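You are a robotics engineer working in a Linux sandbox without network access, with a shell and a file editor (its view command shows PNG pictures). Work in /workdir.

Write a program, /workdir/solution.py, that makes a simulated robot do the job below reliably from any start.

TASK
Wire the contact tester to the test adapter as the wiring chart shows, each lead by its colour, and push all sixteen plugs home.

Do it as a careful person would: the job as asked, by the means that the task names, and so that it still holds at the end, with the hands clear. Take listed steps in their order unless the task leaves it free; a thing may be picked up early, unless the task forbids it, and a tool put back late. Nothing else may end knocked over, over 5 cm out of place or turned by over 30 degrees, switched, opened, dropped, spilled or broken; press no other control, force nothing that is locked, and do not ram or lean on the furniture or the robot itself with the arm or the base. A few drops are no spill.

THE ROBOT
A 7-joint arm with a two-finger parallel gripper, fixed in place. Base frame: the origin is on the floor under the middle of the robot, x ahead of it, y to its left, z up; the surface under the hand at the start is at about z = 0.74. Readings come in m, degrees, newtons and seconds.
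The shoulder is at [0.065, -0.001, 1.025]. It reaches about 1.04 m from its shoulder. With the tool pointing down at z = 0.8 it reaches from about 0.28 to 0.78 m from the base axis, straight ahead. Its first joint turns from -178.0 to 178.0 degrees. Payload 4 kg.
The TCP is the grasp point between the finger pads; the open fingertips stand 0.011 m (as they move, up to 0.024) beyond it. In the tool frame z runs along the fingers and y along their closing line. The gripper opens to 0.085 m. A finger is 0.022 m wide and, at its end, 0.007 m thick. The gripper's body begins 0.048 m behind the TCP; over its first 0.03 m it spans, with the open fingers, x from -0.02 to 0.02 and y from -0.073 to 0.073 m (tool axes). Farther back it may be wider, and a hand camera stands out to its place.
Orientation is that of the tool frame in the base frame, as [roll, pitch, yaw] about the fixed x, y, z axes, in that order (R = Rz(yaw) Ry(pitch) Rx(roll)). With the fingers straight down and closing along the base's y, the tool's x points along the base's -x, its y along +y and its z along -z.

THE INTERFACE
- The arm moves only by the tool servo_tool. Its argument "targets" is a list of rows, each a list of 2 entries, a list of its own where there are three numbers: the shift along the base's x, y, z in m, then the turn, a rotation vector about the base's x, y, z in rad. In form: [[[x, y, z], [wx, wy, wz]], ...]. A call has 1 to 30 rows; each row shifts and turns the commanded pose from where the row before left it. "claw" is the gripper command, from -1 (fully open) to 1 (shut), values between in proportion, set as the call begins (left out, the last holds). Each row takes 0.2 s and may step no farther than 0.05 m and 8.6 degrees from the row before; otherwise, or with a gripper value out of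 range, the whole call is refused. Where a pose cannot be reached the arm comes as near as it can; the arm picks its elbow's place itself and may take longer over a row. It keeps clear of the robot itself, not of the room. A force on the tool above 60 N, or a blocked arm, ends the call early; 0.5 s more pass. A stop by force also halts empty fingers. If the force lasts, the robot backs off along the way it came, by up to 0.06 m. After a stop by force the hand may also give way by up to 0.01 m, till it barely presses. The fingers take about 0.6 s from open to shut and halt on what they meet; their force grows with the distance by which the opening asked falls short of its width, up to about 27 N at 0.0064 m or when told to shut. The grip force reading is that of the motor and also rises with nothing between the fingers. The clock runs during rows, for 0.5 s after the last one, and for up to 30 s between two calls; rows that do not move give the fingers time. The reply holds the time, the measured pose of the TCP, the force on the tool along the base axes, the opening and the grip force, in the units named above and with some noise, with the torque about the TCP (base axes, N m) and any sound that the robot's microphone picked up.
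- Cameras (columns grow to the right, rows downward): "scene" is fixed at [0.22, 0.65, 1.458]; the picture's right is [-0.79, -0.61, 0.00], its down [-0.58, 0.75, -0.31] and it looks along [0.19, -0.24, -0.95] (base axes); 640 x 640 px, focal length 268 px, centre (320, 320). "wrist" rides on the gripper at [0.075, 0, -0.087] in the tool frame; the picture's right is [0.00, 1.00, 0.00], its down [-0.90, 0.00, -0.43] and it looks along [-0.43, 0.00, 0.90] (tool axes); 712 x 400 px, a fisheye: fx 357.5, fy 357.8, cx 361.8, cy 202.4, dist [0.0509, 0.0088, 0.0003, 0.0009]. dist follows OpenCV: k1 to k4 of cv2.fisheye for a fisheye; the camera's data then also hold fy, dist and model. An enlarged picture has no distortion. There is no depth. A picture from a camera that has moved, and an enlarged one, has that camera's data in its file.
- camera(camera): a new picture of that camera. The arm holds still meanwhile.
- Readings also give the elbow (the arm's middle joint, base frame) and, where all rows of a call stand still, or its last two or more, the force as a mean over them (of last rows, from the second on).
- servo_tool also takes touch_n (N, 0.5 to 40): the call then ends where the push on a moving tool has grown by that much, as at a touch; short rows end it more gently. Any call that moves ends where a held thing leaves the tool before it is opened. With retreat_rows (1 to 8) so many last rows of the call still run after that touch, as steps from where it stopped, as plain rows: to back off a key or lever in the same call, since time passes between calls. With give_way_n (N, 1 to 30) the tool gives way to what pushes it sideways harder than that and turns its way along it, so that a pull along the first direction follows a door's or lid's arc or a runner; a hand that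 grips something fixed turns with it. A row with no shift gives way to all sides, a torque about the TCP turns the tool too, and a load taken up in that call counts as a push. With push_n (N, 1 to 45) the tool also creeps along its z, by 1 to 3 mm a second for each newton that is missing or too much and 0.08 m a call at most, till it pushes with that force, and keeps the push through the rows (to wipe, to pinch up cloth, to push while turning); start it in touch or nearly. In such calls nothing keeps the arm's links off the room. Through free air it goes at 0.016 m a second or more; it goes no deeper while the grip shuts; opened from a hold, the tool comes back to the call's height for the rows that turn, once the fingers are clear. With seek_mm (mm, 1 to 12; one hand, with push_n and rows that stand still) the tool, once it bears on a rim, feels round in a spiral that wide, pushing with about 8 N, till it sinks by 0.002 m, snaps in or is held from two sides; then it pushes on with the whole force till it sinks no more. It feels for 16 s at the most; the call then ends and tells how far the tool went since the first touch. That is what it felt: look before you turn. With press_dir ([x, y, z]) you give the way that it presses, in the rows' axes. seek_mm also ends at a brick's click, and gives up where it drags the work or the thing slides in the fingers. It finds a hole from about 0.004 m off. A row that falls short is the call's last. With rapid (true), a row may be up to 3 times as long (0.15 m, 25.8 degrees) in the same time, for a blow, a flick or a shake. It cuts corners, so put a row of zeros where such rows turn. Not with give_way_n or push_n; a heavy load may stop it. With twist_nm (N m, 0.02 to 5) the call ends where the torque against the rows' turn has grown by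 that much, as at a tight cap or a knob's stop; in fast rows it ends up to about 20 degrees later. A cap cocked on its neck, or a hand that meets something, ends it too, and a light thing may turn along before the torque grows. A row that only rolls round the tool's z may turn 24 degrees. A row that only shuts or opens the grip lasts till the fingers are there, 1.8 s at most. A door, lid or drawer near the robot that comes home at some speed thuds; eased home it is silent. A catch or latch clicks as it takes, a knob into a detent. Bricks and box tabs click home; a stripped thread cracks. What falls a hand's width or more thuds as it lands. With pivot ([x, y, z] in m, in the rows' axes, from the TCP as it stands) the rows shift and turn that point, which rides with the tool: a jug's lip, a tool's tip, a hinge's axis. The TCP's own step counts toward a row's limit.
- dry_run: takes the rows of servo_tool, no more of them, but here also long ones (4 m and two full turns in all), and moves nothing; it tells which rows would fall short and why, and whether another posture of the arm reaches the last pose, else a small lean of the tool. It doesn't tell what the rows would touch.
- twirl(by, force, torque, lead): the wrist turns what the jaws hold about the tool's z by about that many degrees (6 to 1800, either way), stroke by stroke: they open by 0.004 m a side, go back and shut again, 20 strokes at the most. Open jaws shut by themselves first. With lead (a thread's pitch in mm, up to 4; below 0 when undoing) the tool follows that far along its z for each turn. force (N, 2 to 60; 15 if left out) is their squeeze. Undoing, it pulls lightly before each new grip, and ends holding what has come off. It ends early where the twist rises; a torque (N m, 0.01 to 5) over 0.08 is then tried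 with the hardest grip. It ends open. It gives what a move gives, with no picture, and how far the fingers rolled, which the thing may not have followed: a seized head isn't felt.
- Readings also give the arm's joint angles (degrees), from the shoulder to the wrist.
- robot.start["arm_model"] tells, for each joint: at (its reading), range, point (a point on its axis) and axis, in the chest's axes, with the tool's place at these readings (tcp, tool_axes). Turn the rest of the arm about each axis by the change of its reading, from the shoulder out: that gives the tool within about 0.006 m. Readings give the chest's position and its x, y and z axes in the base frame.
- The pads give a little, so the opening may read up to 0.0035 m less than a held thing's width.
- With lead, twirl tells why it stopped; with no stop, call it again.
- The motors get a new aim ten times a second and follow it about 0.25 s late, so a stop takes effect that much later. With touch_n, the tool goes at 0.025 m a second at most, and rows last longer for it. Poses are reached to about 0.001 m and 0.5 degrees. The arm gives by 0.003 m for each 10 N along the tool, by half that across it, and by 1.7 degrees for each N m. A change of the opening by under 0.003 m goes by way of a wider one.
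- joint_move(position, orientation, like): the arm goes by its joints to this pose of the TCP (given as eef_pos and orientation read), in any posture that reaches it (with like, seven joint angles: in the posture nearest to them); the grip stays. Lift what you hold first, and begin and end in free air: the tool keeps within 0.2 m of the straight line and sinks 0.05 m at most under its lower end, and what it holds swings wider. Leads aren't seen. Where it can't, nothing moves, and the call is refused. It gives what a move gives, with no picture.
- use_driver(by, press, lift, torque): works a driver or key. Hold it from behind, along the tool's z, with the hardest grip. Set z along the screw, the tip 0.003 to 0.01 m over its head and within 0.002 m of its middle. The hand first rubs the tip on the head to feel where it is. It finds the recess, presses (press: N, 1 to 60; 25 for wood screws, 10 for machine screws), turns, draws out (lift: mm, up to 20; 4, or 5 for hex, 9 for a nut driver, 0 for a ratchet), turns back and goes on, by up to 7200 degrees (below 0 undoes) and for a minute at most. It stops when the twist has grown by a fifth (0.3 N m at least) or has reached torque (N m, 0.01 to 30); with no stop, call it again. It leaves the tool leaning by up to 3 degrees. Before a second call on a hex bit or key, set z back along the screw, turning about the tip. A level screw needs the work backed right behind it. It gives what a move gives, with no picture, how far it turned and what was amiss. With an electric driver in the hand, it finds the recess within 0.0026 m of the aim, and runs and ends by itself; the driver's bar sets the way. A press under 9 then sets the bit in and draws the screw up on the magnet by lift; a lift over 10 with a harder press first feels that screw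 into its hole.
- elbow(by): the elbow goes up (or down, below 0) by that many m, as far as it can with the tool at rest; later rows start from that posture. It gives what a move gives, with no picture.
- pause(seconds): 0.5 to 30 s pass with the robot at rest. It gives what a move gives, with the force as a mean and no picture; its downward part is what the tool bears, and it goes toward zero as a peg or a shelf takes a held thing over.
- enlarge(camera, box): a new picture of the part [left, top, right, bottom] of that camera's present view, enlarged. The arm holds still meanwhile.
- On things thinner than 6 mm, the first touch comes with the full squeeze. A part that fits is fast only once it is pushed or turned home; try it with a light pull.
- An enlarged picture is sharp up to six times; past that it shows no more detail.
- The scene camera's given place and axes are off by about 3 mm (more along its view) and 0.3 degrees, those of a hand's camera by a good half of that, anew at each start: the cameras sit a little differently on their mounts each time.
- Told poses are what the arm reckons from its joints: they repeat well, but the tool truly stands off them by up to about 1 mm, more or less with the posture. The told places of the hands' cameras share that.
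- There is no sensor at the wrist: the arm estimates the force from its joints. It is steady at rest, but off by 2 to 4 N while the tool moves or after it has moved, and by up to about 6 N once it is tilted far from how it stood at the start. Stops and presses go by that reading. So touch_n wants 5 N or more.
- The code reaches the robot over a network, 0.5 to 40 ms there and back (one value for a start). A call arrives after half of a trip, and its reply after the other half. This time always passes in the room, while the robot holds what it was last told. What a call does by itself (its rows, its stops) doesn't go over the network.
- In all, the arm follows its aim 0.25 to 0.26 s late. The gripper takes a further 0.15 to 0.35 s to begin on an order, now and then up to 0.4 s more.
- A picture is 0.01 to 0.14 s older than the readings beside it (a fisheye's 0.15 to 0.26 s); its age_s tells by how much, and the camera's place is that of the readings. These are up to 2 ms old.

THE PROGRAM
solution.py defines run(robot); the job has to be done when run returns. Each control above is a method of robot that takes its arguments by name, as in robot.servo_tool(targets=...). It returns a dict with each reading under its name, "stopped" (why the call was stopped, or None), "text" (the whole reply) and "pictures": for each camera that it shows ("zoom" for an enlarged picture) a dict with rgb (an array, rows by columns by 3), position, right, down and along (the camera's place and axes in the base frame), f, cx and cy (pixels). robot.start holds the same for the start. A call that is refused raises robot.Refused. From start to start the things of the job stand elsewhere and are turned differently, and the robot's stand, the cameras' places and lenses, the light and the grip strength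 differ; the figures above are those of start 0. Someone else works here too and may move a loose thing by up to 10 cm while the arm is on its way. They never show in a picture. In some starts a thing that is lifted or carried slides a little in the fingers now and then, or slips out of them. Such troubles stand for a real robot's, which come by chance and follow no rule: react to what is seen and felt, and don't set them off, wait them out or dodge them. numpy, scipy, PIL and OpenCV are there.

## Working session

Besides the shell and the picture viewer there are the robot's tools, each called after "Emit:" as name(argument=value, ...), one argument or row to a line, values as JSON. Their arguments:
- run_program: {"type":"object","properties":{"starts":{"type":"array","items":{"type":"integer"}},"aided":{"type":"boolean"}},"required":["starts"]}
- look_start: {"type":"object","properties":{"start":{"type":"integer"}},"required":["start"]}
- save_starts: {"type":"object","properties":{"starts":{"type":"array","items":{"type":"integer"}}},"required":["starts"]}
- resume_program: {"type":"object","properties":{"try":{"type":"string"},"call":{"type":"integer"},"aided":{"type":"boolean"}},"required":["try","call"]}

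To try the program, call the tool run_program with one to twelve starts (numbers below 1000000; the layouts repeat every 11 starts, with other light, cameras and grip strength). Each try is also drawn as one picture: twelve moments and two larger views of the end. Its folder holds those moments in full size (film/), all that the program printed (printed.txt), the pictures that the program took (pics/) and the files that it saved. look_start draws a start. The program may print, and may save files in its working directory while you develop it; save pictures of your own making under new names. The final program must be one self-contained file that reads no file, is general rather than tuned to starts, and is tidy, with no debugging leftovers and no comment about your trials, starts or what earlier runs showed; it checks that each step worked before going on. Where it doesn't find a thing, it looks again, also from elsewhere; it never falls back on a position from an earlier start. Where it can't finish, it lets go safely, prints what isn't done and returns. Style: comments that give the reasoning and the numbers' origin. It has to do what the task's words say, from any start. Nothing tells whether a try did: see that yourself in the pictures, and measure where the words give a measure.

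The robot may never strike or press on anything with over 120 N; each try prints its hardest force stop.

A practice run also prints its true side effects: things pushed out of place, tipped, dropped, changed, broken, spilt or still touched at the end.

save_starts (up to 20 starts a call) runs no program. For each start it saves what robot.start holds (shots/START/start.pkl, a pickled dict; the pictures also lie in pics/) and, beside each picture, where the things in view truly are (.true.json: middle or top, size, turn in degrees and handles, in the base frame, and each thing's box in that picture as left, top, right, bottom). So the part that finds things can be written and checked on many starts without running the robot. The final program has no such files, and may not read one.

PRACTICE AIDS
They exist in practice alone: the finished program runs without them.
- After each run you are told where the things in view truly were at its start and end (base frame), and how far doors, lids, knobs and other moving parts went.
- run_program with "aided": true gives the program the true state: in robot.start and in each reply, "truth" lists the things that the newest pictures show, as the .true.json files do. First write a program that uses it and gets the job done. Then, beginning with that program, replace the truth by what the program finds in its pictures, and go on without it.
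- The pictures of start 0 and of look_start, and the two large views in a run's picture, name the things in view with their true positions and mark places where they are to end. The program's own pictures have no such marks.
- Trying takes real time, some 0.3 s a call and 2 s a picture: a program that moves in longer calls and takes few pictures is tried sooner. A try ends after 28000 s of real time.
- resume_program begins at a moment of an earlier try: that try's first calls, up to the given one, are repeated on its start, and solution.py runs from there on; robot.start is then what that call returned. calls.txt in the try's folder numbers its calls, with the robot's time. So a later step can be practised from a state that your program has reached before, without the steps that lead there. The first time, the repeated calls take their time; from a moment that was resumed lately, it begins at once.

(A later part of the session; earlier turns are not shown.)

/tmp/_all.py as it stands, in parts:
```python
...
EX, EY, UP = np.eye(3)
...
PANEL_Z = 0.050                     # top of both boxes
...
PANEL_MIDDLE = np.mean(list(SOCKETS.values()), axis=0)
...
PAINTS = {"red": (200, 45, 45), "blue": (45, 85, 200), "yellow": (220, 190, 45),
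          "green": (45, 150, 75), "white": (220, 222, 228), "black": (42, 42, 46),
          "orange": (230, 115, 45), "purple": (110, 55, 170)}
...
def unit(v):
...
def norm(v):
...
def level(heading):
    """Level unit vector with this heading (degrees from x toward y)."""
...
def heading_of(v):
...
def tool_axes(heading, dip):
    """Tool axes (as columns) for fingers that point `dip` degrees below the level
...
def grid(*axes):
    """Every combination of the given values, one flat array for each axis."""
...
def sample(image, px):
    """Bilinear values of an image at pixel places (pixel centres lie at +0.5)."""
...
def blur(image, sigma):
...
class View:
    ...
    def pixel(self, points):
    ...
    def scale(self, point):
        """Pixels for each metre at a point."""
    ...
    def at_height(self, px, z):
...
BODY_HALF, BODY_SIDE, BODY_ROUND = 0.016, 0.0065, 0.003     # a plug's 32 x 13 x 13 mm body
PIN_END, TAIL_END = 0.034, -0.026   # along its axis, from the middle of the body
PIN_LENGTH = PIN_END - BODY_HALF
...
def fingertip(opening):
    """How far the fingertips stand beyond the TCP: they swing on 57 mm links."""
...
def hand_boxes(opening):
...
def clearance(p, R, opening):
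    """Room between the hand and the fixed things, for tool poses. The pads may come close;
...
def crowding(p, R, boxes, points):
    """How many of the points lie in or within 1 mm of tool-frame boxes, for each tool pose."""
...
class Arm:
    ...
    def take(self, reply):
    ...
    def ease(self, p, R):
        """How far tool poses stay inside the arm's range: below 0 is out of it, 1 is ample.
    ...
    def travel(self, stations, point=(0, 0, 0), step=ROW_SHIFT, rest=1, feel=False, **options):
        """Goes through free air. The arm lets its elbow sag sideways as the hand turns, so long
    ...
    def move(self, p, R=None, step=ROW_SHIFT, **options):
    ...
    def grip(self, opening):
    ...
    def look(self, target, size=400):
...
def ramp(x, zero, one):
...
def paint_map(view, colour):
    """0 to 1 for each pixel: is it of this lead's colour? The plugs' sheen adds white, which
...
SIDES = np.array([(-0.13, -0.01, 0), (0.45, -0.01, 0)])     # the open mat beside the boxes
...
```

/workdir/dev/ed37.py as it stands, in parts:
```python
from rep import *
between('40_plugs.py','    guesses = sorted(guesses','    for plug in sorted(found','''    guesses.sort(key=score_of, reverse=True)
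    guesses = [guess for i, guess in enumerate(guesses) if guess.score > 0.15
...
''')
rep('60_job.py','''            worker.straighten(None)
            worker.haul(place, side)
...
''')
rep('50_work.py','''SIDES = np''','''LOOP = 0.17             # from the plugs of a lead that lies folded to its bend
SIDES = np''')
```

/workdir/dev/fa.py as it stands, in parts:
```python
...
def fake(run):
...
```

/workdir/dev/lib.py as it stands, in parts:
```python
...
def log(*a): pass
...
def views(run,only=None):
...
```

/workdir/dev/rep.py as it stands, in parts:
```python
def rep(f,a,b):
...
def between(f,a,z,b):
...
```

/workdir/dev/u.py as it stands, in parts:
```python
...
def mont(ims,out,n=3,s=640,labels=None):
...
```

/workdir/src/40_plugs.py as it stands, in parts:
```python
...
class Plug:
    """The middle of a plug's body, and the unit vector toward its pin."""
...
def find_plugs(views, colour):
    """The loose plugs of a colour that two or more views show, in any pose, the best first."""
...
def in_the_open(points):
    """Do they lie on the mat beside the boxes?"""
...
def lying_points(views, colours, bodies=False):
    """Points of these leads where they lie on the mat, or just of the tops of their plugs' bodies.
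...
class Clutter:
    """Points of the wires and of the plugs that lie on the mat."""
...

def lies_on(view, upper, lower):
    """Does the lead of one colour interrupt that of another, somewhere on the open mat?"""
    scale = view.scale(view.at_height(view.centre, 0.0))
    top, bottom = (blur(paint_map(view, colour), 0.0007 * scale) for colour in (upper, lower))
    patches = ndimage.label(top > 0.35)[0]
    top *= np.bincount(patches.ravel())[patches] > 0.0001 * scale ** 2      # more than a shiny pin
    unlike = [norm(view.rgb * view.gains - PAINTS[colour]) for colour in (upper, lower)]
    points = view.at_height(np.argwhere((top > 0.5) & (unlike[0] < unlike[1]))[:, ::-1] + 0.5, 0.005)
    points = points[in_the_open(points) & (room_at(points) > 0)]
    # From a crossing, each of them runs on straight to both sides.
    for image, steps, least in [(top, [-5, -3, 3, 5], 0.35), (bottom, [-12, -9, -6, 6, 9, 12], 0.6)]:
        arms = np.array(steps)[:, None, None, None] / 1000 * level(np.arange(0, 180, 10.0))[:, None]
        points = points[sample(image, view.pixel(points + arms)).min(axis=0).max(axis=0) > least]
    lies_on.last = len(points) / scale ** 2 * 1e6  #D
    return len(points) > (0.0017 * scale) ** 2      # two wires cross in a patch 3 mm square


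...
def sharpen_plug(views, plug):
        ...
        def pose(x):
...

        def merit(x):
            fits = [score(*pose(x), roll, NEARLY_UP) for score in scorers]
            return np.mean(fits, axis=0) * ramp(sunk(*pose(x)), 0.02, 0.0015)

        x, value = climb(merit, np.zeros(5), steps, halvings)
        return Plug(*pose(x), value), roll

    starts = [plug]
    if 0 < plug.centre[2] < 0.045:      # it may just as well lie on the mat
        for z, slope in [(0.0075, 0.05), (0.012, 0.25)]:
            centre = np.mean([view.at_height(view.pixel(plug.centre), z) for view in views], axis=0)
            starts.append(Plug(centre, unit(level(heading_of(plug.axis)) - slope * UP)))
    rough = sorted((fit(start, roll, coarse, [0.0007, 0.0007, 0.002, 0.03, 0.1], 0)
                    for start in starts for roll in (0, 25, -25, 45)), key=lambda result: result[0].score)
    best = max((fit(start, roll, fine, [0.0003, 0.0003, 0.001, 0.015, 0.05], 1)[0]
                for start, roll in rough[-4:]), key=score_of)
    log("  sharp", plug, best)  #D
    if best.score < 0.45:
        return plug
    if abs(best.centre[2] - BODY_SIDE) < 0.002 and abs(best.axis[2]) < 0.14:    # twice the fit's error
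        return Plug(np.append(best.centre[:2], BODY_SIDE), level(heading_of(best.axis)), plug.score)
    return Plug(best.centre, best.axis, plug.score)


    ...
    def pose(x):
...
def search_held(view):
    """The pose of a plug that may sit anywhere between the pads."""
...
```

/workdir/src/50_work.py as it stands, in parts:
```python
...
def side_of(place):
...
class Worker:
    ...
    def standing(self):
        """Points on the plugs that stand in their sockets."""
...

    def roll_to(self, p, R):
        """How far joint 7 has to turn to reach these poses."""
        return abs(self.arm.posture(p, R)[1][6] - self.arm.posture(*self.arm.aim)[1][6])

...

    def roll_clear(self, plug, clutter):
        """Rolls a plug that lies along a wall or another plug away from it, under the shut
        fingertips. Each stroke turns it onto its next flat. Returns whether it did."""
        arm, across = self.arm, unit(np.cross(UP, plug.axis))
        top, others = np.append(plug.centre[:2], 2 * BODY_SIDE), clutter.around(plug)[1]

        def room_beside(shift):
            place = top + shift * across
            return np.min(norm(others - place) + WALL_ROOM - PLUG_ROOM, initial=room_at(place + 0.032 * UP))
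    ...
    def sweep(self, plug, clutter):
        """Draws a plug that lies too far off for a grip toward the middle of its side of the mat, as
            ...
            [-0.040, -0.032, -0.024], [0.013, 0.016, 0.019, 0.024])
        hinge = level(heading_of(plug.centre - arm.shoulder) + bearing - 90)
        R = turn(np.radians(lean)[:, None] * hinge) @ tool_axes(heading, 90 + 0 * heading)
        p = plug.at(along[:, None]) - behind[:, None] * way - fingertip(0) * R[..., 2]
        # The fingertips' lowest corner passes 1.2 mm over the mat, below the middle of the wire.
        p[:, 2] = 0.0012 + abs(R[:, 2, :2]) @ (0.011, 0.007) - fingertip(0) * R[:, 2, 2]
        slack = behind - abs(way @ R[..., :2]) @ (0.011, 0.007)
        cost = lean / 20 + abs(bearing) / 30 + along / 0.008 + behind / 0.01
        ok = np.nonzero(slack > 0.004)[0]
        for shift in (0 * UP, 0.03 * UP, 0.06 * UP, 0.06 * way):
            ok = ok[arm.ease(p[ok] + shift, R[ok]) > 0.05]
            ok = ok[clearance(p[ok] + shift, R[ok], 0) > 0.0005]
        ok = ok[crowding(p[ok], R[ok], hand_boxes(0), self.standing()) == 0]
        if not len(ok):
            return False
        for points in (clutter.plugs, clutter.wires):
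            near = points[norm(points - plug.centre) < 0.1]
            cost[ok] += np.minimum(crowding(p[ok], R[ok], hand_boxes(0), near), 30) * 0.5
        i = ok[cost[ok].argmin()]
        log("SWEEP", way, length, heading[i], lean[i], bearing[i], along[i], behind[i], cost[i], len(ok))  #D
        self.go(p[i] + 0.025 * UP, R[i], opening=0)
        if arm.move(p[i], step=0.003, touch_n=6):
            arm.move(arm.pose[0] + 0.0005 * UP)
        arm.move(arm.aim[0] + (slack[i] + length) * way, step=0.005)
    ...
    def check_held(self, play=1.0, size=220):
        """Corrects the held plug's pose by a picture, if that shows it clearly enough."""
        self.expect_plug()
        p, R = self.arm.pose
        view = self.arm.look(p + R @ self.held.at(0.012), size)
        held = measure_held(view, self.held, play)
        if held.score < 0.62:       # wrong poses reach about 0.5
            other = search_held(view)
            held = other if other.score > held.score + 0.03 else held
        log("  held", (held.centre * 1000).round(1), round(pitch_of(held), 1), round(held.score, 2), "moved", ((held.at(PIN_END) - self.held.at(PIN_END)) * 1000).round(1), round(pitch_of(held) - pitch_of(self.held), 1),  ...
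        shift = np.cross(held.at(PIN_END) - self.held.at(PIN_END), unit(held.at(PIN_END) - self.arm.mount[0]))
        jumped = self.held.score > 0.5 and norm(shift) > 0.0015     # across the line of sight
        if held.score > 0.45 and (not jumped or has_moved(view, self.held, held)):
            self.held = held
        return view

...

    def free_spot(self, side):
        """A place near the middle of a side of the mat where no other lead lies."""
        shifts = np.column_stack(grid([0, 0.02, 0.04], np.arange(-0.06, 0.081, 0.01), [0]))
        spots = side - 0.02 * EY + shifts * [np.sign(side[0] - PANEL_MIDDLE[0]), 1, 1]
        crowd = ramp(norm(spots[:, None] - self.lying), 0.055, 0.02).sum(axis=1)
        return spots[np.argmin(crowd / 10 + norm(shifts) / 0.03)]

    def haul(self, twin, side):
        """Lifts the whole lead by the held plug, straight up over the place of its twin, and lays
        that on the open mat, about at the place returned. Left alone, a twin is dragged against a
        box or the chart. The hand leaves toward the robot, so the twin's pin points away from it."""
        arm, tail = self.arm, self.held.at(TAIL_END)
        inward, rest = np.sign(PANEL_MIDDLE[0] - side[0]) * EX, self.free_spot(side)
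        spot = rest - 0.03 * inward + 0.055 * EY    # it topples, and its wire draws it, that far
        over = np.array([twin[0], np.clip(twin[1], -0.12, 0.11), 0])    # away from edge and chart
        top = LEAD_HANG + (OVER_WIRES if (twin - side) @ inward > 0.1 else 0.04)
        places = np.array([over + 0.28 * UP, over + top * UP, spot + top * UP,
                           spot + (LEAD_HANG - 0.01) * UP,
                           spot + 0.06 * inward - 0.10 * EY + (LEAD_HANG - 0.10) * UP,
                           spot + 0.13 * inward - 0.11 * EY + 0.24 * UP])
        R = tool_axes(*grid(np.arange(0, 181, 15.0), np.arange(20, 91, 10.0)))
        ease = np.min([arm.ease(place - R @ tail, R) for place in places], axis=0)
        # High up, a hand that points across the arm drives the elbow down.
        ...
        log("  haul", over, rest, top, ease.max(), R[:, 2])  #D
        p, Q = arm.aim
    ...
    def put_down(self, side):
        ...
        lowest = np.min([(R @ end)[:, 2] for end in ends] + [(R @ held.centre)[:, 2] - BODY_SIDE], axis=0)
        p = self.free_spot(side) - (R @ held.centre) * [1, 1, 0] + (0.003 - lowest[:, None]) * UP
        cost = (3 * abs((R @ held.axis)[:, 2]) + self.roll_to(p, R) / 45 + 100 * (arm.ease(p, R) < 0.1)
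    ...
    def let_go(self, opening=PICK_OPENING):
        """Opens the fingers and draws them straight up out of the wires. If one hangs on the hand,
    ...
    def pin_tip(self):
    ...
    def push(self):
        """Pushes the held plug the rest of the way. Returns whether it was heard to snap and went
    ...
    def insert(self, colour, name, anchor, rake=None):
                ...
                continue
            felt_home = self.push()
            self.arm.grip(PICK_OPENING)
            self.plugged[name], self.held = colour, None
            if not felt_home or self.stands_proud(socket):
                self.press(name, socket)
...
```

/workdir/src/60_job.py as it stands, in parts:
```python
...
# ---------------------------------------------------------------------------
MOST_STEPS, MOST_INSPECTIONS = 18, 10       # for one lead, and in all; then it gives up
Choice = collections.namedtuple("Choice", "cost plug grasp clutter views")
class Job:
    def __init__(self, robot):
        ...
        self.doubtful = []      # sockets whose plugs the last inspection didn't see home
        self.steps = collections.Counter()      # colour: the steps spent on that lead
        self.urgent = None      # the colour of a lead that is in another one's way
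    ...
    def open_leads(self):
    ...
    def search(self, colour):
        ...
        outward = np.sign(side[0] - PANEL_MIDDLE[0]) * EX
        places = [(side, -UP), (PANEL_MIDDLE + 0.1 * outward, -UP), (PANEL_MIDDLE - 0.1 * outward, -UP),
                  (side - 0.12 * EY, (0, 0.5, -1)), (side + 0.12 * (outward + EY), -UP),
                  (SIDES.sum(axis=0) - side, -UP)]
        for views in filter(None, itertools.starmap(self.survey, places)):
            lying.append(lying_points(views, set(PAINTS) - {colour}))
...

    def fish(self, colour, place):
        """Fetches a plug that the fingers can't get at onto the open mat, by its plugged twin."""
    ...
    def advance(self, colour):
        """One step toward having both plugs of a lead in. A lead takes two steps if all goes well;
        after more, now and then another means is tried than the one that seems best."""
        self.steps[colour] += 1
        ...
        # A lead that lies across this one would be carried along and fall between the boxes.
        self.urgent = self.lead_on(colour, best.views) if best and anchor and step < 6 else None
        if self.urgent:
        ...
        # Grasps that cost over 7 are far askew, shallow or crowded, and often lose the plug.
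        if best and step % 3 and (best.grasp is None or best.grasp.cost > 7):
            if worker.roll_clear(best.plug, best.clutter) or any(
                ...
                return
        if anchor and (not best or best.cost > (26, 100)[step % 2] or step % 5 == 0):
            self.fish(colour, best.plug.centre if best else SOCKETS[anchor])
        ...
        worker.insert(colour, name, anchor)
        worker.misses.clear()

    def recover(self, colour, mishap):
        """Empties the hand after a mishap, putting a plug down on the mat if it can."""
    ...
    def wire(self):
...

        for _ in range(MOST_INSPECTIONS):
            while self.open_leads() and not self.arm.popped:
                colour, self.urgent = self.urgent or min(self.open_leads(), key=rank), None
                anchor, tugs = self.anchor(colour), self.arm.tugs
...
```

```bash
cd /workdir/dev; cat > ed38.py <<'EOF'
from rep import *
rep('50_work.py','''            other = search_held(view)
            held = other if other.score > held.score + 0.03 else held
''','''            other = search_held(view)       # a plug swivels far more easily than it slides
            other.score -= np.interp(norm(other.centre - self.held.centre), (0.004, 0.012), (0.03, 0.13))
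            held = max(held, other, key=score_of)
''')
rep('50_work.py','''            felt_home = self.push()
''','''            felt_home = self.push()
            if not felt_home and self.pin_tip()[2] > PANEL_Z - PIN_LENGTH / 2:
                continue        # the plug gave way in the fingers, and wouldn't stand by itself
''')
rep('40_plugs.py','''def lies_on(''','''def trace_wire(views, colour, plug):
    """Points, 6 mm apart, along the first 10 cm of a plug's wire, as far as it lies on the mat."""
    maps = [blur(paint_map(view, colour), 0.001 * view.scale(plug.centre)) for view in views]
    points, heading = [np.append(plug.at(TAIL_END)[:2], 0.003)], heading_of(-plug.axis)
    while len(points) < 18:
        headings = heading + np.arange(-24, 25, 3.0)
        ahead = points[-1] + np.array([0.004, 0.008, 0.012])[:, None, None] * level(headings)
        fits = np.min([sample(image, view.pixel(ahead)) for view, image in zip(views, maps)], axis=0)
        if fits.mean(axis=0).max() < 0.25:
            break
        heading = headings[fits.mean(axis=0).argmax()]
        points.append(points[-1] + 0.006 * level(heading))
    return np.array(points)


def lies_on(''')
between('50_work.py','    def free_spot(','    def haul(','''    def free_spots(self, side, *taken):
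        """Places near the middle of a side of the mat, first those farthest from the other leads and
        from the points in `taken`."""
        shifts = np.column_stack(grid([0, 0.02, 0.04], np.arange(-0.06, 0.081, 0.01), [0]))
        spots = side - 0.02 * EY + shifts * [np.sign(side[0] - PANEL_MIDDLE[0]), 1, 1]
        crowd = ramp(norm(spots[:, None] - np.vstack([self.lying, *taken])), 0.055, 0.02).sum(axis=1)
        return spots[np.argsort(crowd / 10 + norm(shifts) / 0.03)]

''')
rep('50_work.py','* EX, self.free_spot(side)','* EX, self.free_spots(side)[0]')
rep('50_work.py','p = self.free_spot(side) -','p = self.free_spots(side)[0] -')
rep('50_work.py','''    def roll_clear(''','''    def tow(self, plug, wire, clutter):
        """Takes a plug that the fingers can't get round to a free place, by pinching its wire at one
        of the given points. Returns whether it did."""
        arm, opening = self.arm, 0.012
        if len(wire) < 6 or not in_the_open(plug.centre):
            return False
        at, flip, skew, dip, aside = grid(np.arange(4, len(wire) - 1), [0, 180], [0, -15, 15, -30, 30],
                                          np.arange(40, 111, 10.0), [0, -0.002, 0.002])
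        R = tool_axes(heading_of(wire[at - 1] - wire[at + 1]) + flip + skew, dip)
        # The pads' lowest edge goes right down to the mat, since the wire is only 3 mm thick.
        edge = fingertip(opening) * UP - np.clip(0.1 * R[:, 2, :1], -0.011, 0.011) * EX
        p = wire[at] * [1, 1, 0] + aside[:, None] * R[..., 1] - np.einsum("nij,nj->ni", R, edge)
        cost = abs(dip - 90) / 25 + abs(skew) / 12 + at / 10 + abs(aside) / 0.002 + 3 * (1 - arm.ease(p, R))
        ok = np.nonzero(self.passable(p, R, opening, [0.001 * UP, 0.03 * UP, 0.06 * UP]))[0]
        points = np.vstack([clutter.wires, clutter.plugs])
        away = norm(points[:, None] - wire).min(axis=1)
        cost[ok] += crowding(p[ok], R[ok], hand_boxes(opening), points[(away > 0.0045) & (away < 0.08)])
        if not len(ok) or cost[ok].min() > 7:
            return False
        i = ok[cost[ok].argmin()]
        ends = p[i] + self.free_spots(side_of(plug.centre), clutter.plugs) - plug.centre * [1, 1, 0]
        ends = ends[self.passable(ends, R[[i] * len(ends)], opening, [0.015 * UP, 0.06 * UP])]
        log("TOW", at[i], flip[i], skew[i], dip[i], aside[i], cost[i], ends[:1] - p[i])  #D
        if not len(ends):
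            return False
        self.go(p[i] + 0.02 * UP, R[i], opening=opening)
        arm.move(p[i] - 0.003 * UP, step=0.003, touch_n=7)
        arm.grip(0)
        log("  pinched", (arm.pose[0] - p[i]) * 1000, arm.opening, arm.force); arm.look(wire[at[i]])  #D
        places = [p[i] + 0.035 * UP, ends[0] + 0.035 * UP, ends[0] + 0.015 * UP]
        arm.travel([(place, R[i]) for place in places], step=0.015, feel=True)
        arm.look(ends[0])  #D
        self.let_go(opening)
        return True

    def roll_clear(''')
rep('50_work.py','''    def roll_to(''','''    def passable(self, p, R, opening, shifts):
        """For tool poses: are they within reach and clear of things, with each of these shifts?"""
        ok = np.ones(len(p), bool)
        for shift in shifts:
            ok[ok] = self.arm.ease(p[ok] + shift, R[ok]) > 0.05
            ok[ok] = clearance(p[ok] + shift, R[ok], opening) > 0.0005
            ok[ok] = crowding(p[ok] + shift, R[ok], hand_boxes(opening), self.standing()) == 0
        return ok

    def roll_to(''')
between('50_work.py','        ok = np.nonzero(slack > 0.004)[0]','        if not len(ok):\n            return False\n        for points','''        ok = np.nonzero((slack > 0.004) & self.passable(p, R, 0, [0 * UP, 0.03 * UP, 0.06 * UP, 0.06 * way]))[0]
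''')
between('60_job.py','        if best and step % 3 and','        if anchor and (not best','''        if best and step % 3 and (best.grasp is None or best.grasp.cost > 7) and self.shift(colour, choices[:2]):
            return
''')
rep('60_job.py','''    def fish(''','''    def shift(self, colour, choices):
        """Moves one of these plugs to where it is easier to take. Returns whether it did."""
        worker = self.worker
        return (any(worker.tow(c.plug, trace_wire(c.views, colour, c.plug), c.clutter) for c in choices)
                or worker.roll_clear(choices[0].plug, choices[0].clutter)
                or any(worker.sweep(c.plug, c.clutter) for c in choices))

    def fish(''')
rep('60_job.py','''MOST_STEPS, MOST_INSPECTIONS = 18, 10       # for one lead, and in all; then it gives up''','''MOST_STEPS = 18                             # for one plug; then it gives up on that lead
ALL_STEPS, MOST_INSPECTIONS = 90, 10        # for the whole job''')
rep('60_job.py','# colour: the steps spent on that lead','# colour: the steps spent on that lead\'s next plug')
rep('60_job.py','''        worker.misses.clear()
''','''        worker.misses.clear()
        self.steps[colour] = 0
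''')
rep('60_job.py','''        for _ in range(MOST_INSPECTIONS):
            while self.open_leads() and not self.arm.popped:
''','''        count = itertools.count()
        for _ in range(MOST_INSPECTIONS):
            while self.open_leads() and not self.arm.popped and next(count) < ALL_STEPS:
''')
rep('60_job.py','''        """One step toward having both plugs of a lead in. A lead takes two steps if all goes well;
        after more,''','''        """One step toward having both plugs of a lead in. A plug takes one step if all goes well;
        after more,''')
rep('60_job.py','(26, 100)[step % 2] or step % 5 == 0','(100, 26)[step % 2] or step % 4 == 0')
rep('60_job.py','anchor and step < 6 else','anchor and step < 5 else')
EOF
python3 ed38.py; cat > t28.py <<'EOF'
from fa import *
import lib,time
lib.log=lambda *a: print('    ',*a) if a[0] in('TOW','SWEEP','ROLL') else None
class Done(Exception): pass
ims=[];L=[]
for run,n,c in [('028_start17',65,'yellow'),('028_start50',62,'yellow'),('028_start50',119,'yellow'),('025_start39',133,'yellow'),('025_start50',49,'purple'),('028_start6',99,'yellow'),('028_start39',98,'yellow'),('028_start5',110,'yellow'),('028_start5',12,'purple'),('028_start10',110,'white'),('028_start10',128,'white'),('028_start43',295,'white')]:
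    job,w,arm=fake(run)
    def go(*a,**k): raise Done
    w.go=go
    V=views(run,set(range(n-5,n+1))); vs=[V[k] for k in sorted(V)][-2:]
    w.lying=lying_points(vs,set(PAINTS)-{c}); cl=Clutter(vs); im=vs[0].rgb.copy(); P=find_plugs(vs,c)[:2]
    for q in P:
        wire=trace_wire(vs,c,q); print(run,n,q,len(wire))
        for p in vs[0].pixel(wire): cv2.circle(im,tuple(int(x) for x in p),1,(255,0,0),-1)
        try: w.tow(q,wire,cl)
        except Done: pass
    ims.append(cv2.getRectSubPix(im,(300,300),tuple(map(float,vs[0].pixel(P[0].at(-.05))))));L.append(run[4:]+' %d'%n)
mont(ims,'../pics/a.png',6,260,L)
EOF
python3 t28.py
```

```text
028_start17 65 Plug([437.8 152.1   6.5] h92 up0 s0.77) 18
     TOW 5 0 0 60.0 0.0 1.7951364212037004 [[ 0.0122 -0.1121  0.    ]]
028_start17 65 Plug([451.8 161.    6.5] h100 up0 s0.71) 18
     TOW 7 0 0 50.0 0.0 2.3 [[-0.0018 -0.121   0.    ]]
028_start50 62 Plug([450.3 151.8   6.5] h128 up0 s0.88) 18
     TOW 8 0 -30 50.0 0.0 5.04608336372142 [[-0.0003 -0.1118  0.    ]]
028_start50 62 Plug([434.3 144.5   6.5] h115 up0 s0.83) 18
     TOW 10 0 0 40.0 0.0 3.106369254841869 [[ 0.0157 -0.1045  0.    ]]
028_start50 119 Plug([425.5 145.3   6.5] h115 up0 s0.72) 18
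     TOW 10 0 0 40.0 0.0 3.2255707744052855 [[ 0.0245 -0.1053  0.    ]]
028_start50 119 Plug([434.6 157.1   6.5] h120 up0 s0.71) 18
     TOW 4 0 -15 40.0 0.0 4.750870910104789 [[ 0.0154 -0.1171  0.    ]]
025_start39 133 Plug([393.4 144.2   6.5] h124 up0 s0.81) 18
     TOW 4 0 -15 40.0 0.0 4.0253384479932 [[ 0.0566 -0.0942  0.    ]]
025_start39 133 Plug([384.2 128.6   6.5] h113 up0 s0.81) 18
     TOW 4 0 0 40.0 0.0 2.4 [[ 0.0658 -0.0786  0.    ]]
025_start50 49 Plug([461.8   5.3   6.5] h-150 up0 s0.74) 18
     TOW 7 180 0 60.0 0.0 2.4241320301516693 [[-0.0118  0.0447  0.    ]]
025_start50 49 Plug([451.2 -15.3   6.5] h-154 up0 s0.68) 18
     TOW 6 0 0 110.0 0.002 3.339382040792462 [[ 0.0388 -0.0747  0.    ]]
028_start6 99 Plug([460.6 162.9   6.5] h174 up0 s0.95) 8
028_start6 99 Plug([519.3  42.4   6.5] h-124 up0 s0.93) 8
     TOW 4 180 0 60.0 0.0 3.262439505111026 [[-0.0693 -0.0024  0.    ]]
028_start39 98 Plug([465.9 114.7   6.5] h144 up0 s0.94) 18
     TOW 16 180 15 40.0 0.0 5.679828994058692 [[-0.0159 -0.0747  0.    ]]
028_start39 98 Plug([450.6 150.1   6.5] h157 up0 s0.94) 14
     TOW 12 180 30 40.0 0.0 6.734997525068623 [[-0.0006 -0.1101  0.    ]]
028_start5 110 Plug([438.3 182.4   6.5] h180 up0 s0.96) 14
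028_start5 110 Plug([440.  216.4  13.2] h-166 up14 s0.74) 11
028_start5 12 Plug([447.5 115.1   6.5] h173 up0 s0.93) 18
     TOW 11 180 15 40.0 0.0 4.6538933798248685 [[ 0.0425 -0.0851  0.    ]]
028_start5 12 Plug([443.6  75.2   6.5] h173 up0 s0.93) 18
     TOW 4 180 15 50.0 0.0 3.2807571890067355 [[ 0.0464 -0.0452  0.    ]]
028_start10 110 Plug([-117.5  147.3    6.5] h22 up0 s0.83) 17
     TOW 15 180 -30 40.0 0.0 6.969469568763037 [[-0.0125 -0.1173  0.    ]]
028_start10 110 Plug([-101.5  152.3    6.5] h7 up0 s0.41) 18
028_start10 128 Plug([-95.1  98.2   6.5] h16 up0 s0.80) 18
     TOW 11 180 -15 50.0 0.0 3.95 [[-0.0349 -0.0682  0.    ]]
028_start10 128 Plug([-108.8  112.9    6.5] h37 up0 s0.79) 18
     TOW 9 180 -30 60.0 0.0 4.763595640219368 [[-0.0212 -0.0829  0.    ]]
028_start43 295 Plug([-112.3   30.3    6.5] h-171 up0 s0.88) 18
     TOW 4 0 30 100.0 0.0 4.871666455107992 [[-0.0577 -0.0403  0.    ]]
028_start43 295 Plug([-12.8 -60.8  76.2] h161 up-64 s0.53) 1
```

View /workdir/pics/a.png

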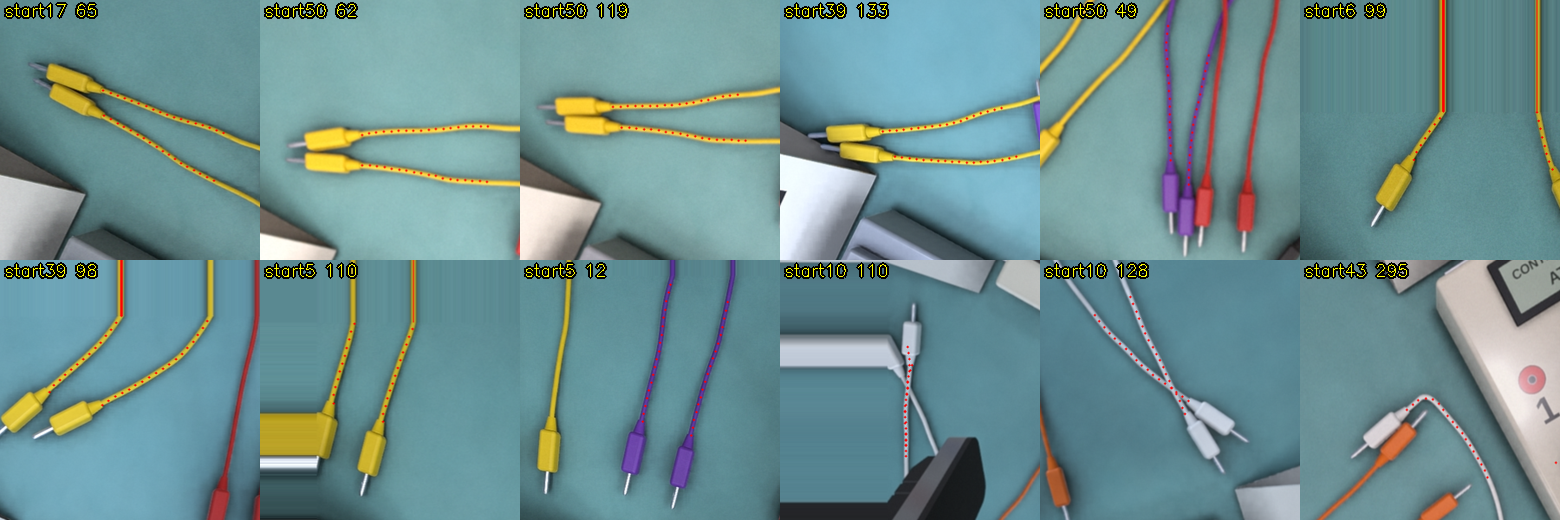

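```bash
cd /workdir/dev; cat > ed39.py <<'EOF'
from rep import *
rep('40_plugs.py','''    starts = [plug]
    if 0 < plug.centre[2] < 0.045:      # it may just as well lie on the mat
        for z, slope in [(0.0075, 0.05), (0.012, 0.25)]:
            centre = np.mean([view.at_height(view.pixel(plug.centre), z) for view in views], axis=0)
            starts.append(Plug(centre, unit(level(heading_of(plug.axis)) - slope * UP)))
''','''    def laid(seen, z, slope):
        centre = np.mean([view.at_height(view.pixel(seen.centre), z) for view in views], axis=0)
        return Plug(centre, unit(level(heading_of(seen.axis)) - slope * UP), plug.score)

    starts = [plug]
    if 0 < plug.centre[2] < 0.045:      # it may just as well lie on the mat
        starts += [laid(plug, 0.0075, 0.05), laid(plug, 0.012, 0.25)]
''')
between('40_plugs.py','    if best.score < 0.45:','    return Plug(best.centre, best.axis','''    if best.score < 0.45:
        best = plug
    # Level and this low, it lies on the mat or on a wire. Reaching too deep only ends in a touch.
    if 0 < best.centre[2] < 0.016 and abs(best.axis[2]) < 0.14:
        return laid(best, BODY_SIDE, 0)
''')
between('60_job.py','        places = [(side, -UP)','        for views in filter(','''        places = [(side, -UP), (side + 0.08 * outward + 0.13 * EY, -UP),
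                  (PANEL_MIDDLE + 0.1 * outward, -UP), (PANEL_MIDDLE - 0.1 * outward, -UP),
                  (side - 0.12 * EY, (0, 0.5, -1)), (SIDES.sum(axis=0) - side, -UP)]
''')
EOF
python3 ed39.py; ./mk.sh dev/e15.py
```

```text
(no output)
```

Emit:
run_program(
  starts=[6,17,28,50,10,43,54,5],
  aided=true,
)

```text
start 6: the program ran to its end; ended at 518 s after 218 calls; force stops 0; side effects: none; picture: runs/029_start6/film.png
truly, at the start (base frame, m): red test lead middle [0.88, 0.028, 0.744]; red test plug middle [0.76, 0.057, 0.746], turned 83.0 degrees; red test plug middle [0.774, 0.092, 0.746], turned 89.0 degrees; blue test lead middle [0.352, 0.604, 0.743]; blue test plug middle [0.419, 0.499, 0.746], turned 129.0 degrees; blue test plug middle [0.449, 0.526, 0.746], turned 128.0 degrees; yellow test lead middle [0.935, 0.117, 0.743]; yellow test plug middle [0.854, 0.207, 0.746], turned -140.0 degrees; yellow test plug middle [0.885, 0.233, 0.746], turned 158.0 degrees; green test lead middle [0.2, 0.456, 0.742]; green test plug middle [0.302, 0.386, 0.746], turned -147.0 degrees; green test plug middle [0.319, 0.423, 0.746], turned -155.0 degrees; white test lead middle [0.344, 0.688, 0.743]; white test plug middle [0.436, 0.604, 0.746], turned 145.0 degrees; white test plug middle [0.457, 0.638, 0.746], turned 147.0 degrees; black test lead middle [0.77, -0.071, 0.743]
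truly, at the end (base frame, m): red test lead middle [0.879, 0.027, 0.743]; red test plug middle [0.76, 0.057, 0.746], turned 158.0 degrees; red test plug middle [0.772, 0.091, 0.746], turned 151.0 degrees; blue test lead middle [0.352, 0.604, 0.743]; blue test plug middle [0.419, 0.499, 0.746], turned 129.0 degrees; blue test plug middle [0.449, 0.526, 0.746], turned 128.0 degrees; yellow test lead middle [0.618, 0.311, 0.822]; yellow test plug middle [0.606, 0.292, 0.802], turned -56.0 degrees; yellow test plug middle [0.524, 0.374, 0.802], turned -45.0 degrees; green test lead middle [0.2, 0.456, 0.742]; green test plug middle [0.302, 0.386, 0.746], turned -147.0 degrees; green test plug middle [0.319, 0.423, 0.746], turned -155.0 degrees; white test lead middle [0.344, 0.688, 0.743]; white test plug middle [0.436, 0.604, 0.746], turned 145.0 degrees; white test plug middle [0.457, 0.638, 0.746], turned 147.0 degrees; black test lead middle [0.77, -0.071, 0.743]

start 17: the program ran to its end; ended at 518 s after 220 calls; force stops 0; side effects: none; picture: runs/029_start17/film.png
truly, at the start (base frame, m): red test lead middle [0.88, 0.028, 0.744]; red test plug middle [0.76, 0.057, 0.746], turned 83.0 degrees; red test plug middle [0.774, 0.092, 0.746], turned 89.0 degrees; blue test lead middle [0.352, 0.604, 0.743]; blue test plug middle [0.419, 0.499, 0.746], turned 129.0 degrees; blue test plug middle [0.449, 0.526, 0.746], turned 128.0 degrees; yellow test lead middle [0.935, 0.117, 0.743]; yellow test plug middle [0.854, 0.207, 0.746], turned -140.0 degrees; yellow test plug middle [0.885, 0.233, 0.746], turned 158.0 degrees; green test lead middle [0.2, 0.456, 0.742]; green test plug middle [0.302, 0.386, 0.746], turned -147.0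 degrees; green test plug middle [0.319, 0.423, 0.746], turned -155.0 degrees; white test lead middle [0.344, 0.688, 0.743]; white test plug middle [0.436, 0.604, 0.746], turned 145.0 degrees; white test plug middle [0.457, 0.638, 0.746], turned 147.0 degrees; black test lead middle [0.77, -0.071, 0.743]
truly, at the end (base frame, m): red test lead middle [0.882, 0.035, 0.743]; red test plug middle [0.759, 0.055, 0.746], turned 159.0 degrees; red test plug middle [0.77, 0.077, 0.746], turned -179.0 degrees; blue test lead middle [0.352, 0.604, 0.743]; blue test plug middle [0.419, 0.499, 0.746], turned 129.0 degrees; blue test plug middle [0.449, 0.526, 0.746], turned 128.0 degrees; yellow test lead middle [0.537, 0.271, 0.843]; yellow test plug middle [0.524, 0.374, 0.802], turned 135.0 degrees; yellow test plug middle [0.606, 0.292, 0.803], turned 125.0 degrees; green test lead middle [0.2, 0.456, 0.742]; green test plug middle [0.302, 0.386, 0.746], turned -147.0 degrees; green test plug middle [0.319, 0.423, 0.746], turned -155.0 degrees; white test lead middle [0.344, 0.688, 0.743]; white test plug middle [0.436, 0.604, 0.746], turned 145.0 degrees; white test plug middle [0.457, 0.638, 0.746], turned 147.0 degrees; black test lead middle [0.77, -0.071, 0.743]

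start 28: the program ran to its end; ended at 542 s after 228 calls; force stops 0; side effects: none; picture: runs/029_start28/film.png
truly, at the start (base frame, m): red test lead middle [0.88, 0.028, 0.744]; red test plug middle [0.76, 0.057, 0.746], turned 83.0 degrees; red test plug middle [0.774, 0.092, 0.746], turned 89.0 degrees; blue test lead middle [0.353, 0.603, 0.743]; blue test plug middle [0.419, 0.499, 0.746], turned 129.0 degrees; blue test plug middle [0.449, 0.525, 0.746], turned 128.0 degrees; yellow test lead middle [0.935, 0.117, 0.743]; yellow test plug middle [0.854, 0.207, 0.746], turned -140.0 degrees; yellow test plug middle [0.885, 0.233, 0.746], turned 158.0 degrees; green test lead middle [0.2, 0.456, 0.742]; green test plug middle [0.302, 0.386, 0.746], turned -147.0 degrees; green test plug middle [0.319, 0.423, 0.746], turned -155.0 degrees; white test lead middle [0.344, 0.688, 0.743]; white test plug middle [0.436, 0.604, 0.746], turned 145.0 degrees; white test plug middle [0.457, 0.638, 0.746], turned 147.0 degrees; black test lead middle [0.77, -0.071, 0.743]
truly, at the end (base frame, m): red test lead middle [0.876, 0.018, 0.743]; red test plug middle [0.76, 0.057, 0.746], turned 166.0 degrees; red test plug middle [0.776, 0.091, 0.746], turned 156.0 degrees; blue test lead middle [0.353, 0.603, 0.743]; blue test plug middle [0.419, 0.499, 0.746], turned 129.0 degrees; blue test plug middle [0.449, 0.525, 0.746], turned 128.0 degrees; yellow test lead middle [0.529, 0.277, 0.843]; yellow test plug middle [0.606, 0.292, 0.802], turned -46.0 degrees; yellow test plug middle [0.524, 0.374, 0.802], turned -45.0 degrees; green test lead middle [0.2, 0.456, 0.742]; green test plug middle [0.302, 0.386, 0.746], turned -147.0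 degrees; green test plug middle [0.319, 0.423, 0.746], turned -155.0 degrees; white test lead middle [0.344, 0.688, 0.743]; white test plug middle [0.436, 0.604, 0.746], turned 145.0 degrees; white test plug middle [0.457, 0.638, 0.746], turned 147.0 degrees; black test lead middle [0.77, -0.071, 0.743]

start 50: the program ran to its end; ended at 562 s after 232 calls; force stops 0; side effects: none; picture: runs/029_start50/film.png
truly, at the start (base frame, m): red test lead middle [0.88, 0.028, 0.744]; red test plug middle [0.76, 0.057, 0.746], turned 83.0 degrees; red test plug middle [0.774, 0.092, 0.746], turned 89.0 degrees; blue test lead middle [0.352, 0.604, 0.743]; blue test plug middle [0.419, 0.499, 0.746], turned 129.0 degrees; blue test plug middle [0.449, 0.526, 0.746], turned 128.0 degrees; yellow test lead middle [0.935, 0.117, 0.743]; yellow test plug middle [0.854, 0.207, 0.746], turned -140.0 degrees; yellow test plug middle [0.885, 0.233, 0.746], turned 158.0 degrees; green test lead middle [0.2, 0.456, 0.742]; green test plug middle [0.302, 0.386, 0.746], turned -147.0 degrees; green test plug middle [0.319, 0.423, 0.746], turned -155.0 degrees; white test lead middle [0.344, 0.688, 0.743]; white test plug middle [0.436, 0.604, 0.746], turned 145.0 degrees; white test plug middle [0.457, 0.638, 0.746], turned 147.0 degrees; black test lead middle [0.77, -0.071, 0.743]
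truly, at the end (base frame, m): red test lead middle [0.88, 0.023, 0.743]; red test plug middle [0.76, 0.057, 0.746], turned 168.0 degrees; red test plug middle [0.778, 0.091, 0.746], turned 155.0 degrees; blue test lead middle [0.352, 0.604, 0.743]; blue test plug middle [0.419, 0.499, 0.746], turned 129.0 degrees; blue test plug middle [0.449, 0.526, 0.746], turned 128.0 degrees; yellow test lead middle [0.528, 0.28, 0.844]; yellow test plug middle [0.606, 0.292, 0.802], turned -51.0 degrees; yellow test plug middle [0.524, 0.374, 0.802], turned -45.0 degrees; green test lead middle [0.2, 0.456, 0.742]; green test plug middle [0.302, 0.386, 0.746], turned -147.0 degrees; green test plug middle [0.319, 0.423, 0.746], turned -155.0 degrees; white test lead middle [0.344, 0.688, 0.743]; white test plug middle [0.436, 0.604, 0.746], turned 145.0 degrees; white test plug middle [0.457, 0.638, 0.746], turned 147.0 degrees; black test lead middle [0.77, -0.071, 0.743]

start 10: the program ran to its end; ended at 525 s after 218 calls; force stops 0; side effects: none; picture: runs/029_start10/film.png
truly, at the start (base frame, m): red test lead middle [0.738, 0.087, 0.743]; red test plug middle [0.639, 0.161, 0.746], turned -54.0 degrees; red test plug middle [0.666, 0.188, 0.746], turned 137.0 degrees; blue test lead middle [0.253, 0.738, 0.743]; blue test plug middle [0.302, 0.627, 0.746], turned 62.0 degrees; blue test plug middle [0.338, 0.646, 0.746], turned 54.0 degrees; yellow test lead middle [0.874, 0.239, 0.743]; yellow test plug middle [0.759, 0.285, 0.746], turned 161.0 degrees; yellow test plug middle [0.779, 0.319, 0.746], turned 147.0 degrees; green test lead middle [0.128, 0.634, 0.743]; green test plug middle [0.172, 0.518, 0.746], turned 126.0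 degrees; green test plug middle [0.207, 0.539, 0.746], turned 116.0 degrees; white test lead middle [0.26, 0.76, 0.745]; white test plug middle [0.371, 0.702, 0.746], turned 9.0 degrees; white test plug middle [0.381, 0.74, 0.746], turned 47.0 degrees; black test lead middle [0.705, 0.069, 0.743]
truly, at the end (base frame, m): red test lead middle [0.738, 0.087, 0.743]; red test plug middle [0.639, 0.161, 0.746], turned -54.0 degrees; red test plug middle [0.666, 0.188, 0.746], turned 137.0 degrees; blue test lead middle [0.385, 0.394, 0.829]; blue test plug middle [0.388, 0.51, 0.802], turned -39.0 degrees; blue test plug middle [0.483, 0.322, 0.802], turned -65.0 degrees; yellow test lead middle [0.874, 0.239, 0.743]; yellow test plug middle [0.759, 0.285, 0.746], turned 161.0 degrees; yellow test plug middle [0.779, 0.319, 0.746], turned 147.0 degrees; green test lead middle [0.115, 0.625, 0.743]; green test plug middle [0.172, 0.518, 0.746], turned 68.0 degrees; green test plug middle [0.207, 0.539, 0.746], turned 142.0 degrees; white test lead middle [0.401, 0.395, 0.846]; white test plug middle [0.312, 0.493, 0.802], turned 110.0 degrees; white test plug middle [0.53, 0.368, 0.802], turned 59.0 degrees; black test lead middle [0.705, 0.069, 0.743]

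start 43: the program ran to its end; ended at 497 s after 203 calls; force stops 0; side effects: none; picture: runs/029_start43/film.png
truly, at the start (base frame, m): red test lead middle [0.738, 0.087, 0.743]; red test plug middle [0.639, 0.161, 0.746], turned -54.0 degrees; red test plug middle [0.666, 0.188, 0.746], turned 137.0 degrees; blue test lead middle [0.253, 0.738, 0.743]; blue test plug middle [0.302, 0.627, 0.746], turned 62.0 degrees; blue test plug middle [0.338, 0.646, 0.746], turned 54.0 degrees; yellow test lead middle [0.874, 0.239, 0.743]; yellow test plug middle [0.759, 0.285, 0.746], turned 161.0 degrees; yellow test plug middle [0.779, 0.319, 0.746], turned 147.0 degrees; green test lead middle [0.128, 0.634, 0.743]; green test plug middle [0.172, 0.518, 0.746], turned 126.0 degrees; green test plug middle [0.207, 0.539, 0.746], turned 116.0 degrees; white test lead middle [0.26, 0.76, 0.745]; white test plug middle [0.371, 0.702, 0.746], turned 9.0 degrees; white test plug middle [0.381, 0.74, 0.746], turned 47.0 degrees; black test lead middle [0.705, 0.069, 0.743]
truly, at the end (base frame, m): red test lead middle [0.738, 0.087, 0.743]; red test plug middle [0.639, 0.161, 0.746], turned -54.0 degrees; red test plug middle [0.666, 0.188, 0.746], turned 137.0 degrees; blue test lead middle [0.385, 0.394, 0.839]; blue test plug middle [0.388, 0.51, 0.802], turned -39.0 degrees; blue test plug middle [0.483, 0.322, 0.802], turned 25.0 degrees; yellow test lead middle [0.874, 0.239, 0.743]; yellow test plug middle [0.759, 0.285, 0.746], turned 161.0 degrees; yellow test plug middle [0.779, 0.319, 0.746], turned 147.0 degrees; green test lead middle [0.118, 0.639, 0.743]; green test plug middle [0.172, 0.518, 0.746], turned 142.0 degrees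; green test plug middle [0.244, 0.608, 0.756], turned 95.0 degrees; white test lead middle [0.428, 0.467, 0.828]; white test plug middle [0.312, 0.493, 0.802], turned -70.0 degrees; white test plug middle [0.53, 0.368, 0.802], turned 55.0 degrees; black test lead middle [0.705, 0.069, 0.743]

start 54: the program ran to its end; ended at 491 s after 206 calls; force stops 0; side effects: none; picture: runs/029_start54/film.png
truly, at the start (base frame, m): red test lead middle [0.738, 0.087, 0.743]; red test plug middle [0.639, 0.161, 0.746], turned -54.0 degrees; red test plug middle [0.666, 0.188, 0.746], turned 137.0 degrees; blue test lead middle [0.253, 0.738, 0.743]; blue test plug middle [0.302, 0.627, 0.746], turned 62.0 degrees; blue test plug middle [0.338, 0.646, 0.746], turned 54.0 degrees; yellow test lead middle [0.874, 0.239, 0.743]; yellow test plug middle [0.759, 0.285, 0.746], turned 161.0 degrees; yellow test plug middle [0.779, 0.319, 0.746], turned 147.0 degrees; green test lead middle [0.128, 0.634, 0.743]; green test plug middle [0.172, 0.518, 0.746], turned 126.0 degrees; green test plug middle [0.207, 0.539, 0.746], turned 116.0 degrees; white test lead middle [0.26, 0.76, 0.745]; white test plug middle [0.371, 0.702, 0.746], turned 9.0 degrees; white test plug middle [0.381, 0.74, 0.746], turned 47.0 degrees; black test lead middle [0.705, 0.069, 0.743]
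truly, at the end (base frame, m): red test lead middle [0.738, 0.087, 0.743]; red test plug middle [0.639, 0.161, 0.746], turned -54.0 degrees; red test plug middle [0.666, 0.188, 0.746], turned 137.0 degrees; blue test lead middle [0.385, 0.394, 0.839]; blue test plug middle [0.388, 0.51, 0.802], turned -39.0 degrees; blue test plug middle [0.483, 0.322, 0.802], turned 25.0 degrees; yellow test lead middle [0.874, 0.239, 0.743]; yellow test plug middle [0.759, 0.285, 0.746], turned 161.0 degrees; yellow test plug middle [0.779, 0.319, 0.746], turned 147.0 degrees; green test lead middle [0.117, 0.639, 0.743]; green test plug middle [0.172, 0.518, 0.746], turned 122.0 degrees; green test plug middle [0.244, 0.609, 0.755], turned 110.0 degrees; white test lead middle [0.428, 0.465, 0.828]; white test plug middle [0.312, 0.493, 0.802], turned -70.0 degrees; white test plug middle [0.53, 0.368, 0.802], turned 60.0 degrees; black test lead middle [0.705, 0.069, 0.743]

start 5: the program ran to its end; ended at 619 s after 259 calls; force stops 0; side effects: none; picture: runs/029_start5/film.png
truly, at the start (base frame, m): red test lead middle [0.772, 0.045, 0.743]; red test plug middle [0.685, 0.132, 0.746], turned -167.0 degrees; red test plug middle [0.715, 0.156, 0.746], turned -171.0 degrees; blue test lead middle [0.258, 0.66, 0.743]; blue test plug middle [0.344, 0.572, 0.746], turned 145.0 degrees; blue test plug middle [0.368, 0.604, 0.746], turned 143.0 degrees; yellow test lead middle [0.965, 0.219, 0.743]; yellow test plug middle [0.864, 0.29, 0.746], turned 147.0 degrees; yellow test plug middle [0.892, 0.319, 0.746], turned 133.0 degrees; green test lead middle [0.163, 0.491, 0.742]; green test plug middle [0.265, 0.421, 0.746], turned -136.0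 degrees; green test plug middle [0.282, 0.457, 0.746], turned -149.0 degrees; white test lead middle [0.362, 0.731, 0.743]; white test plug middle [0.457, 0.651, 0.746], turned 156.0 degrees; white test plug middle [0.477, 0.686, 0.746], turned 146.0 degrees; black test lead middle [0.736, 0.006, 0.743]
truly, at the end (base frame, m): red test lead middle [0.772, 0.045, 0.743]; red test plug middle [0.685, 0.132, 0.746], turned -172.0 degrees; red test plug middle [0.715, 0.156, 0.746], turned -169.0 degrees; blue test lead middle [0.258, 0.66, 0.743]; blue test plug middle [0.344, 0.572, 0.746], turned 145.0 degrees; blue test plug middle [0.368, 0.604, 0.746], turned 143.0 degrees; yellow test lead middle [0.491, 0.317, 0.851]; yellow test plug middle [0.571, 0.328, 0.802], turned -45.0 degrees; yellow test plug middle [0.488, 0.41, 0.802], turned -46.0 degrees; green test lead middle [0.163, 0.491, 0.742]; green test plug middle [0.265, 0.421, 0.746], turned -136.0 degrees; green test plug middle [0.282, 0.457, 0.746], turned -149.0 degrees; white test lead middle [0.362, 0.731, 0.743]; white test plug middle [0.457, 0.651, 0.746], turned 156.0 degrees; white test plug middle [0.477, 0.686, 0.746], turned 146.0 degrees; black test lead middle [0.736, 0.006, 0.743]
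```

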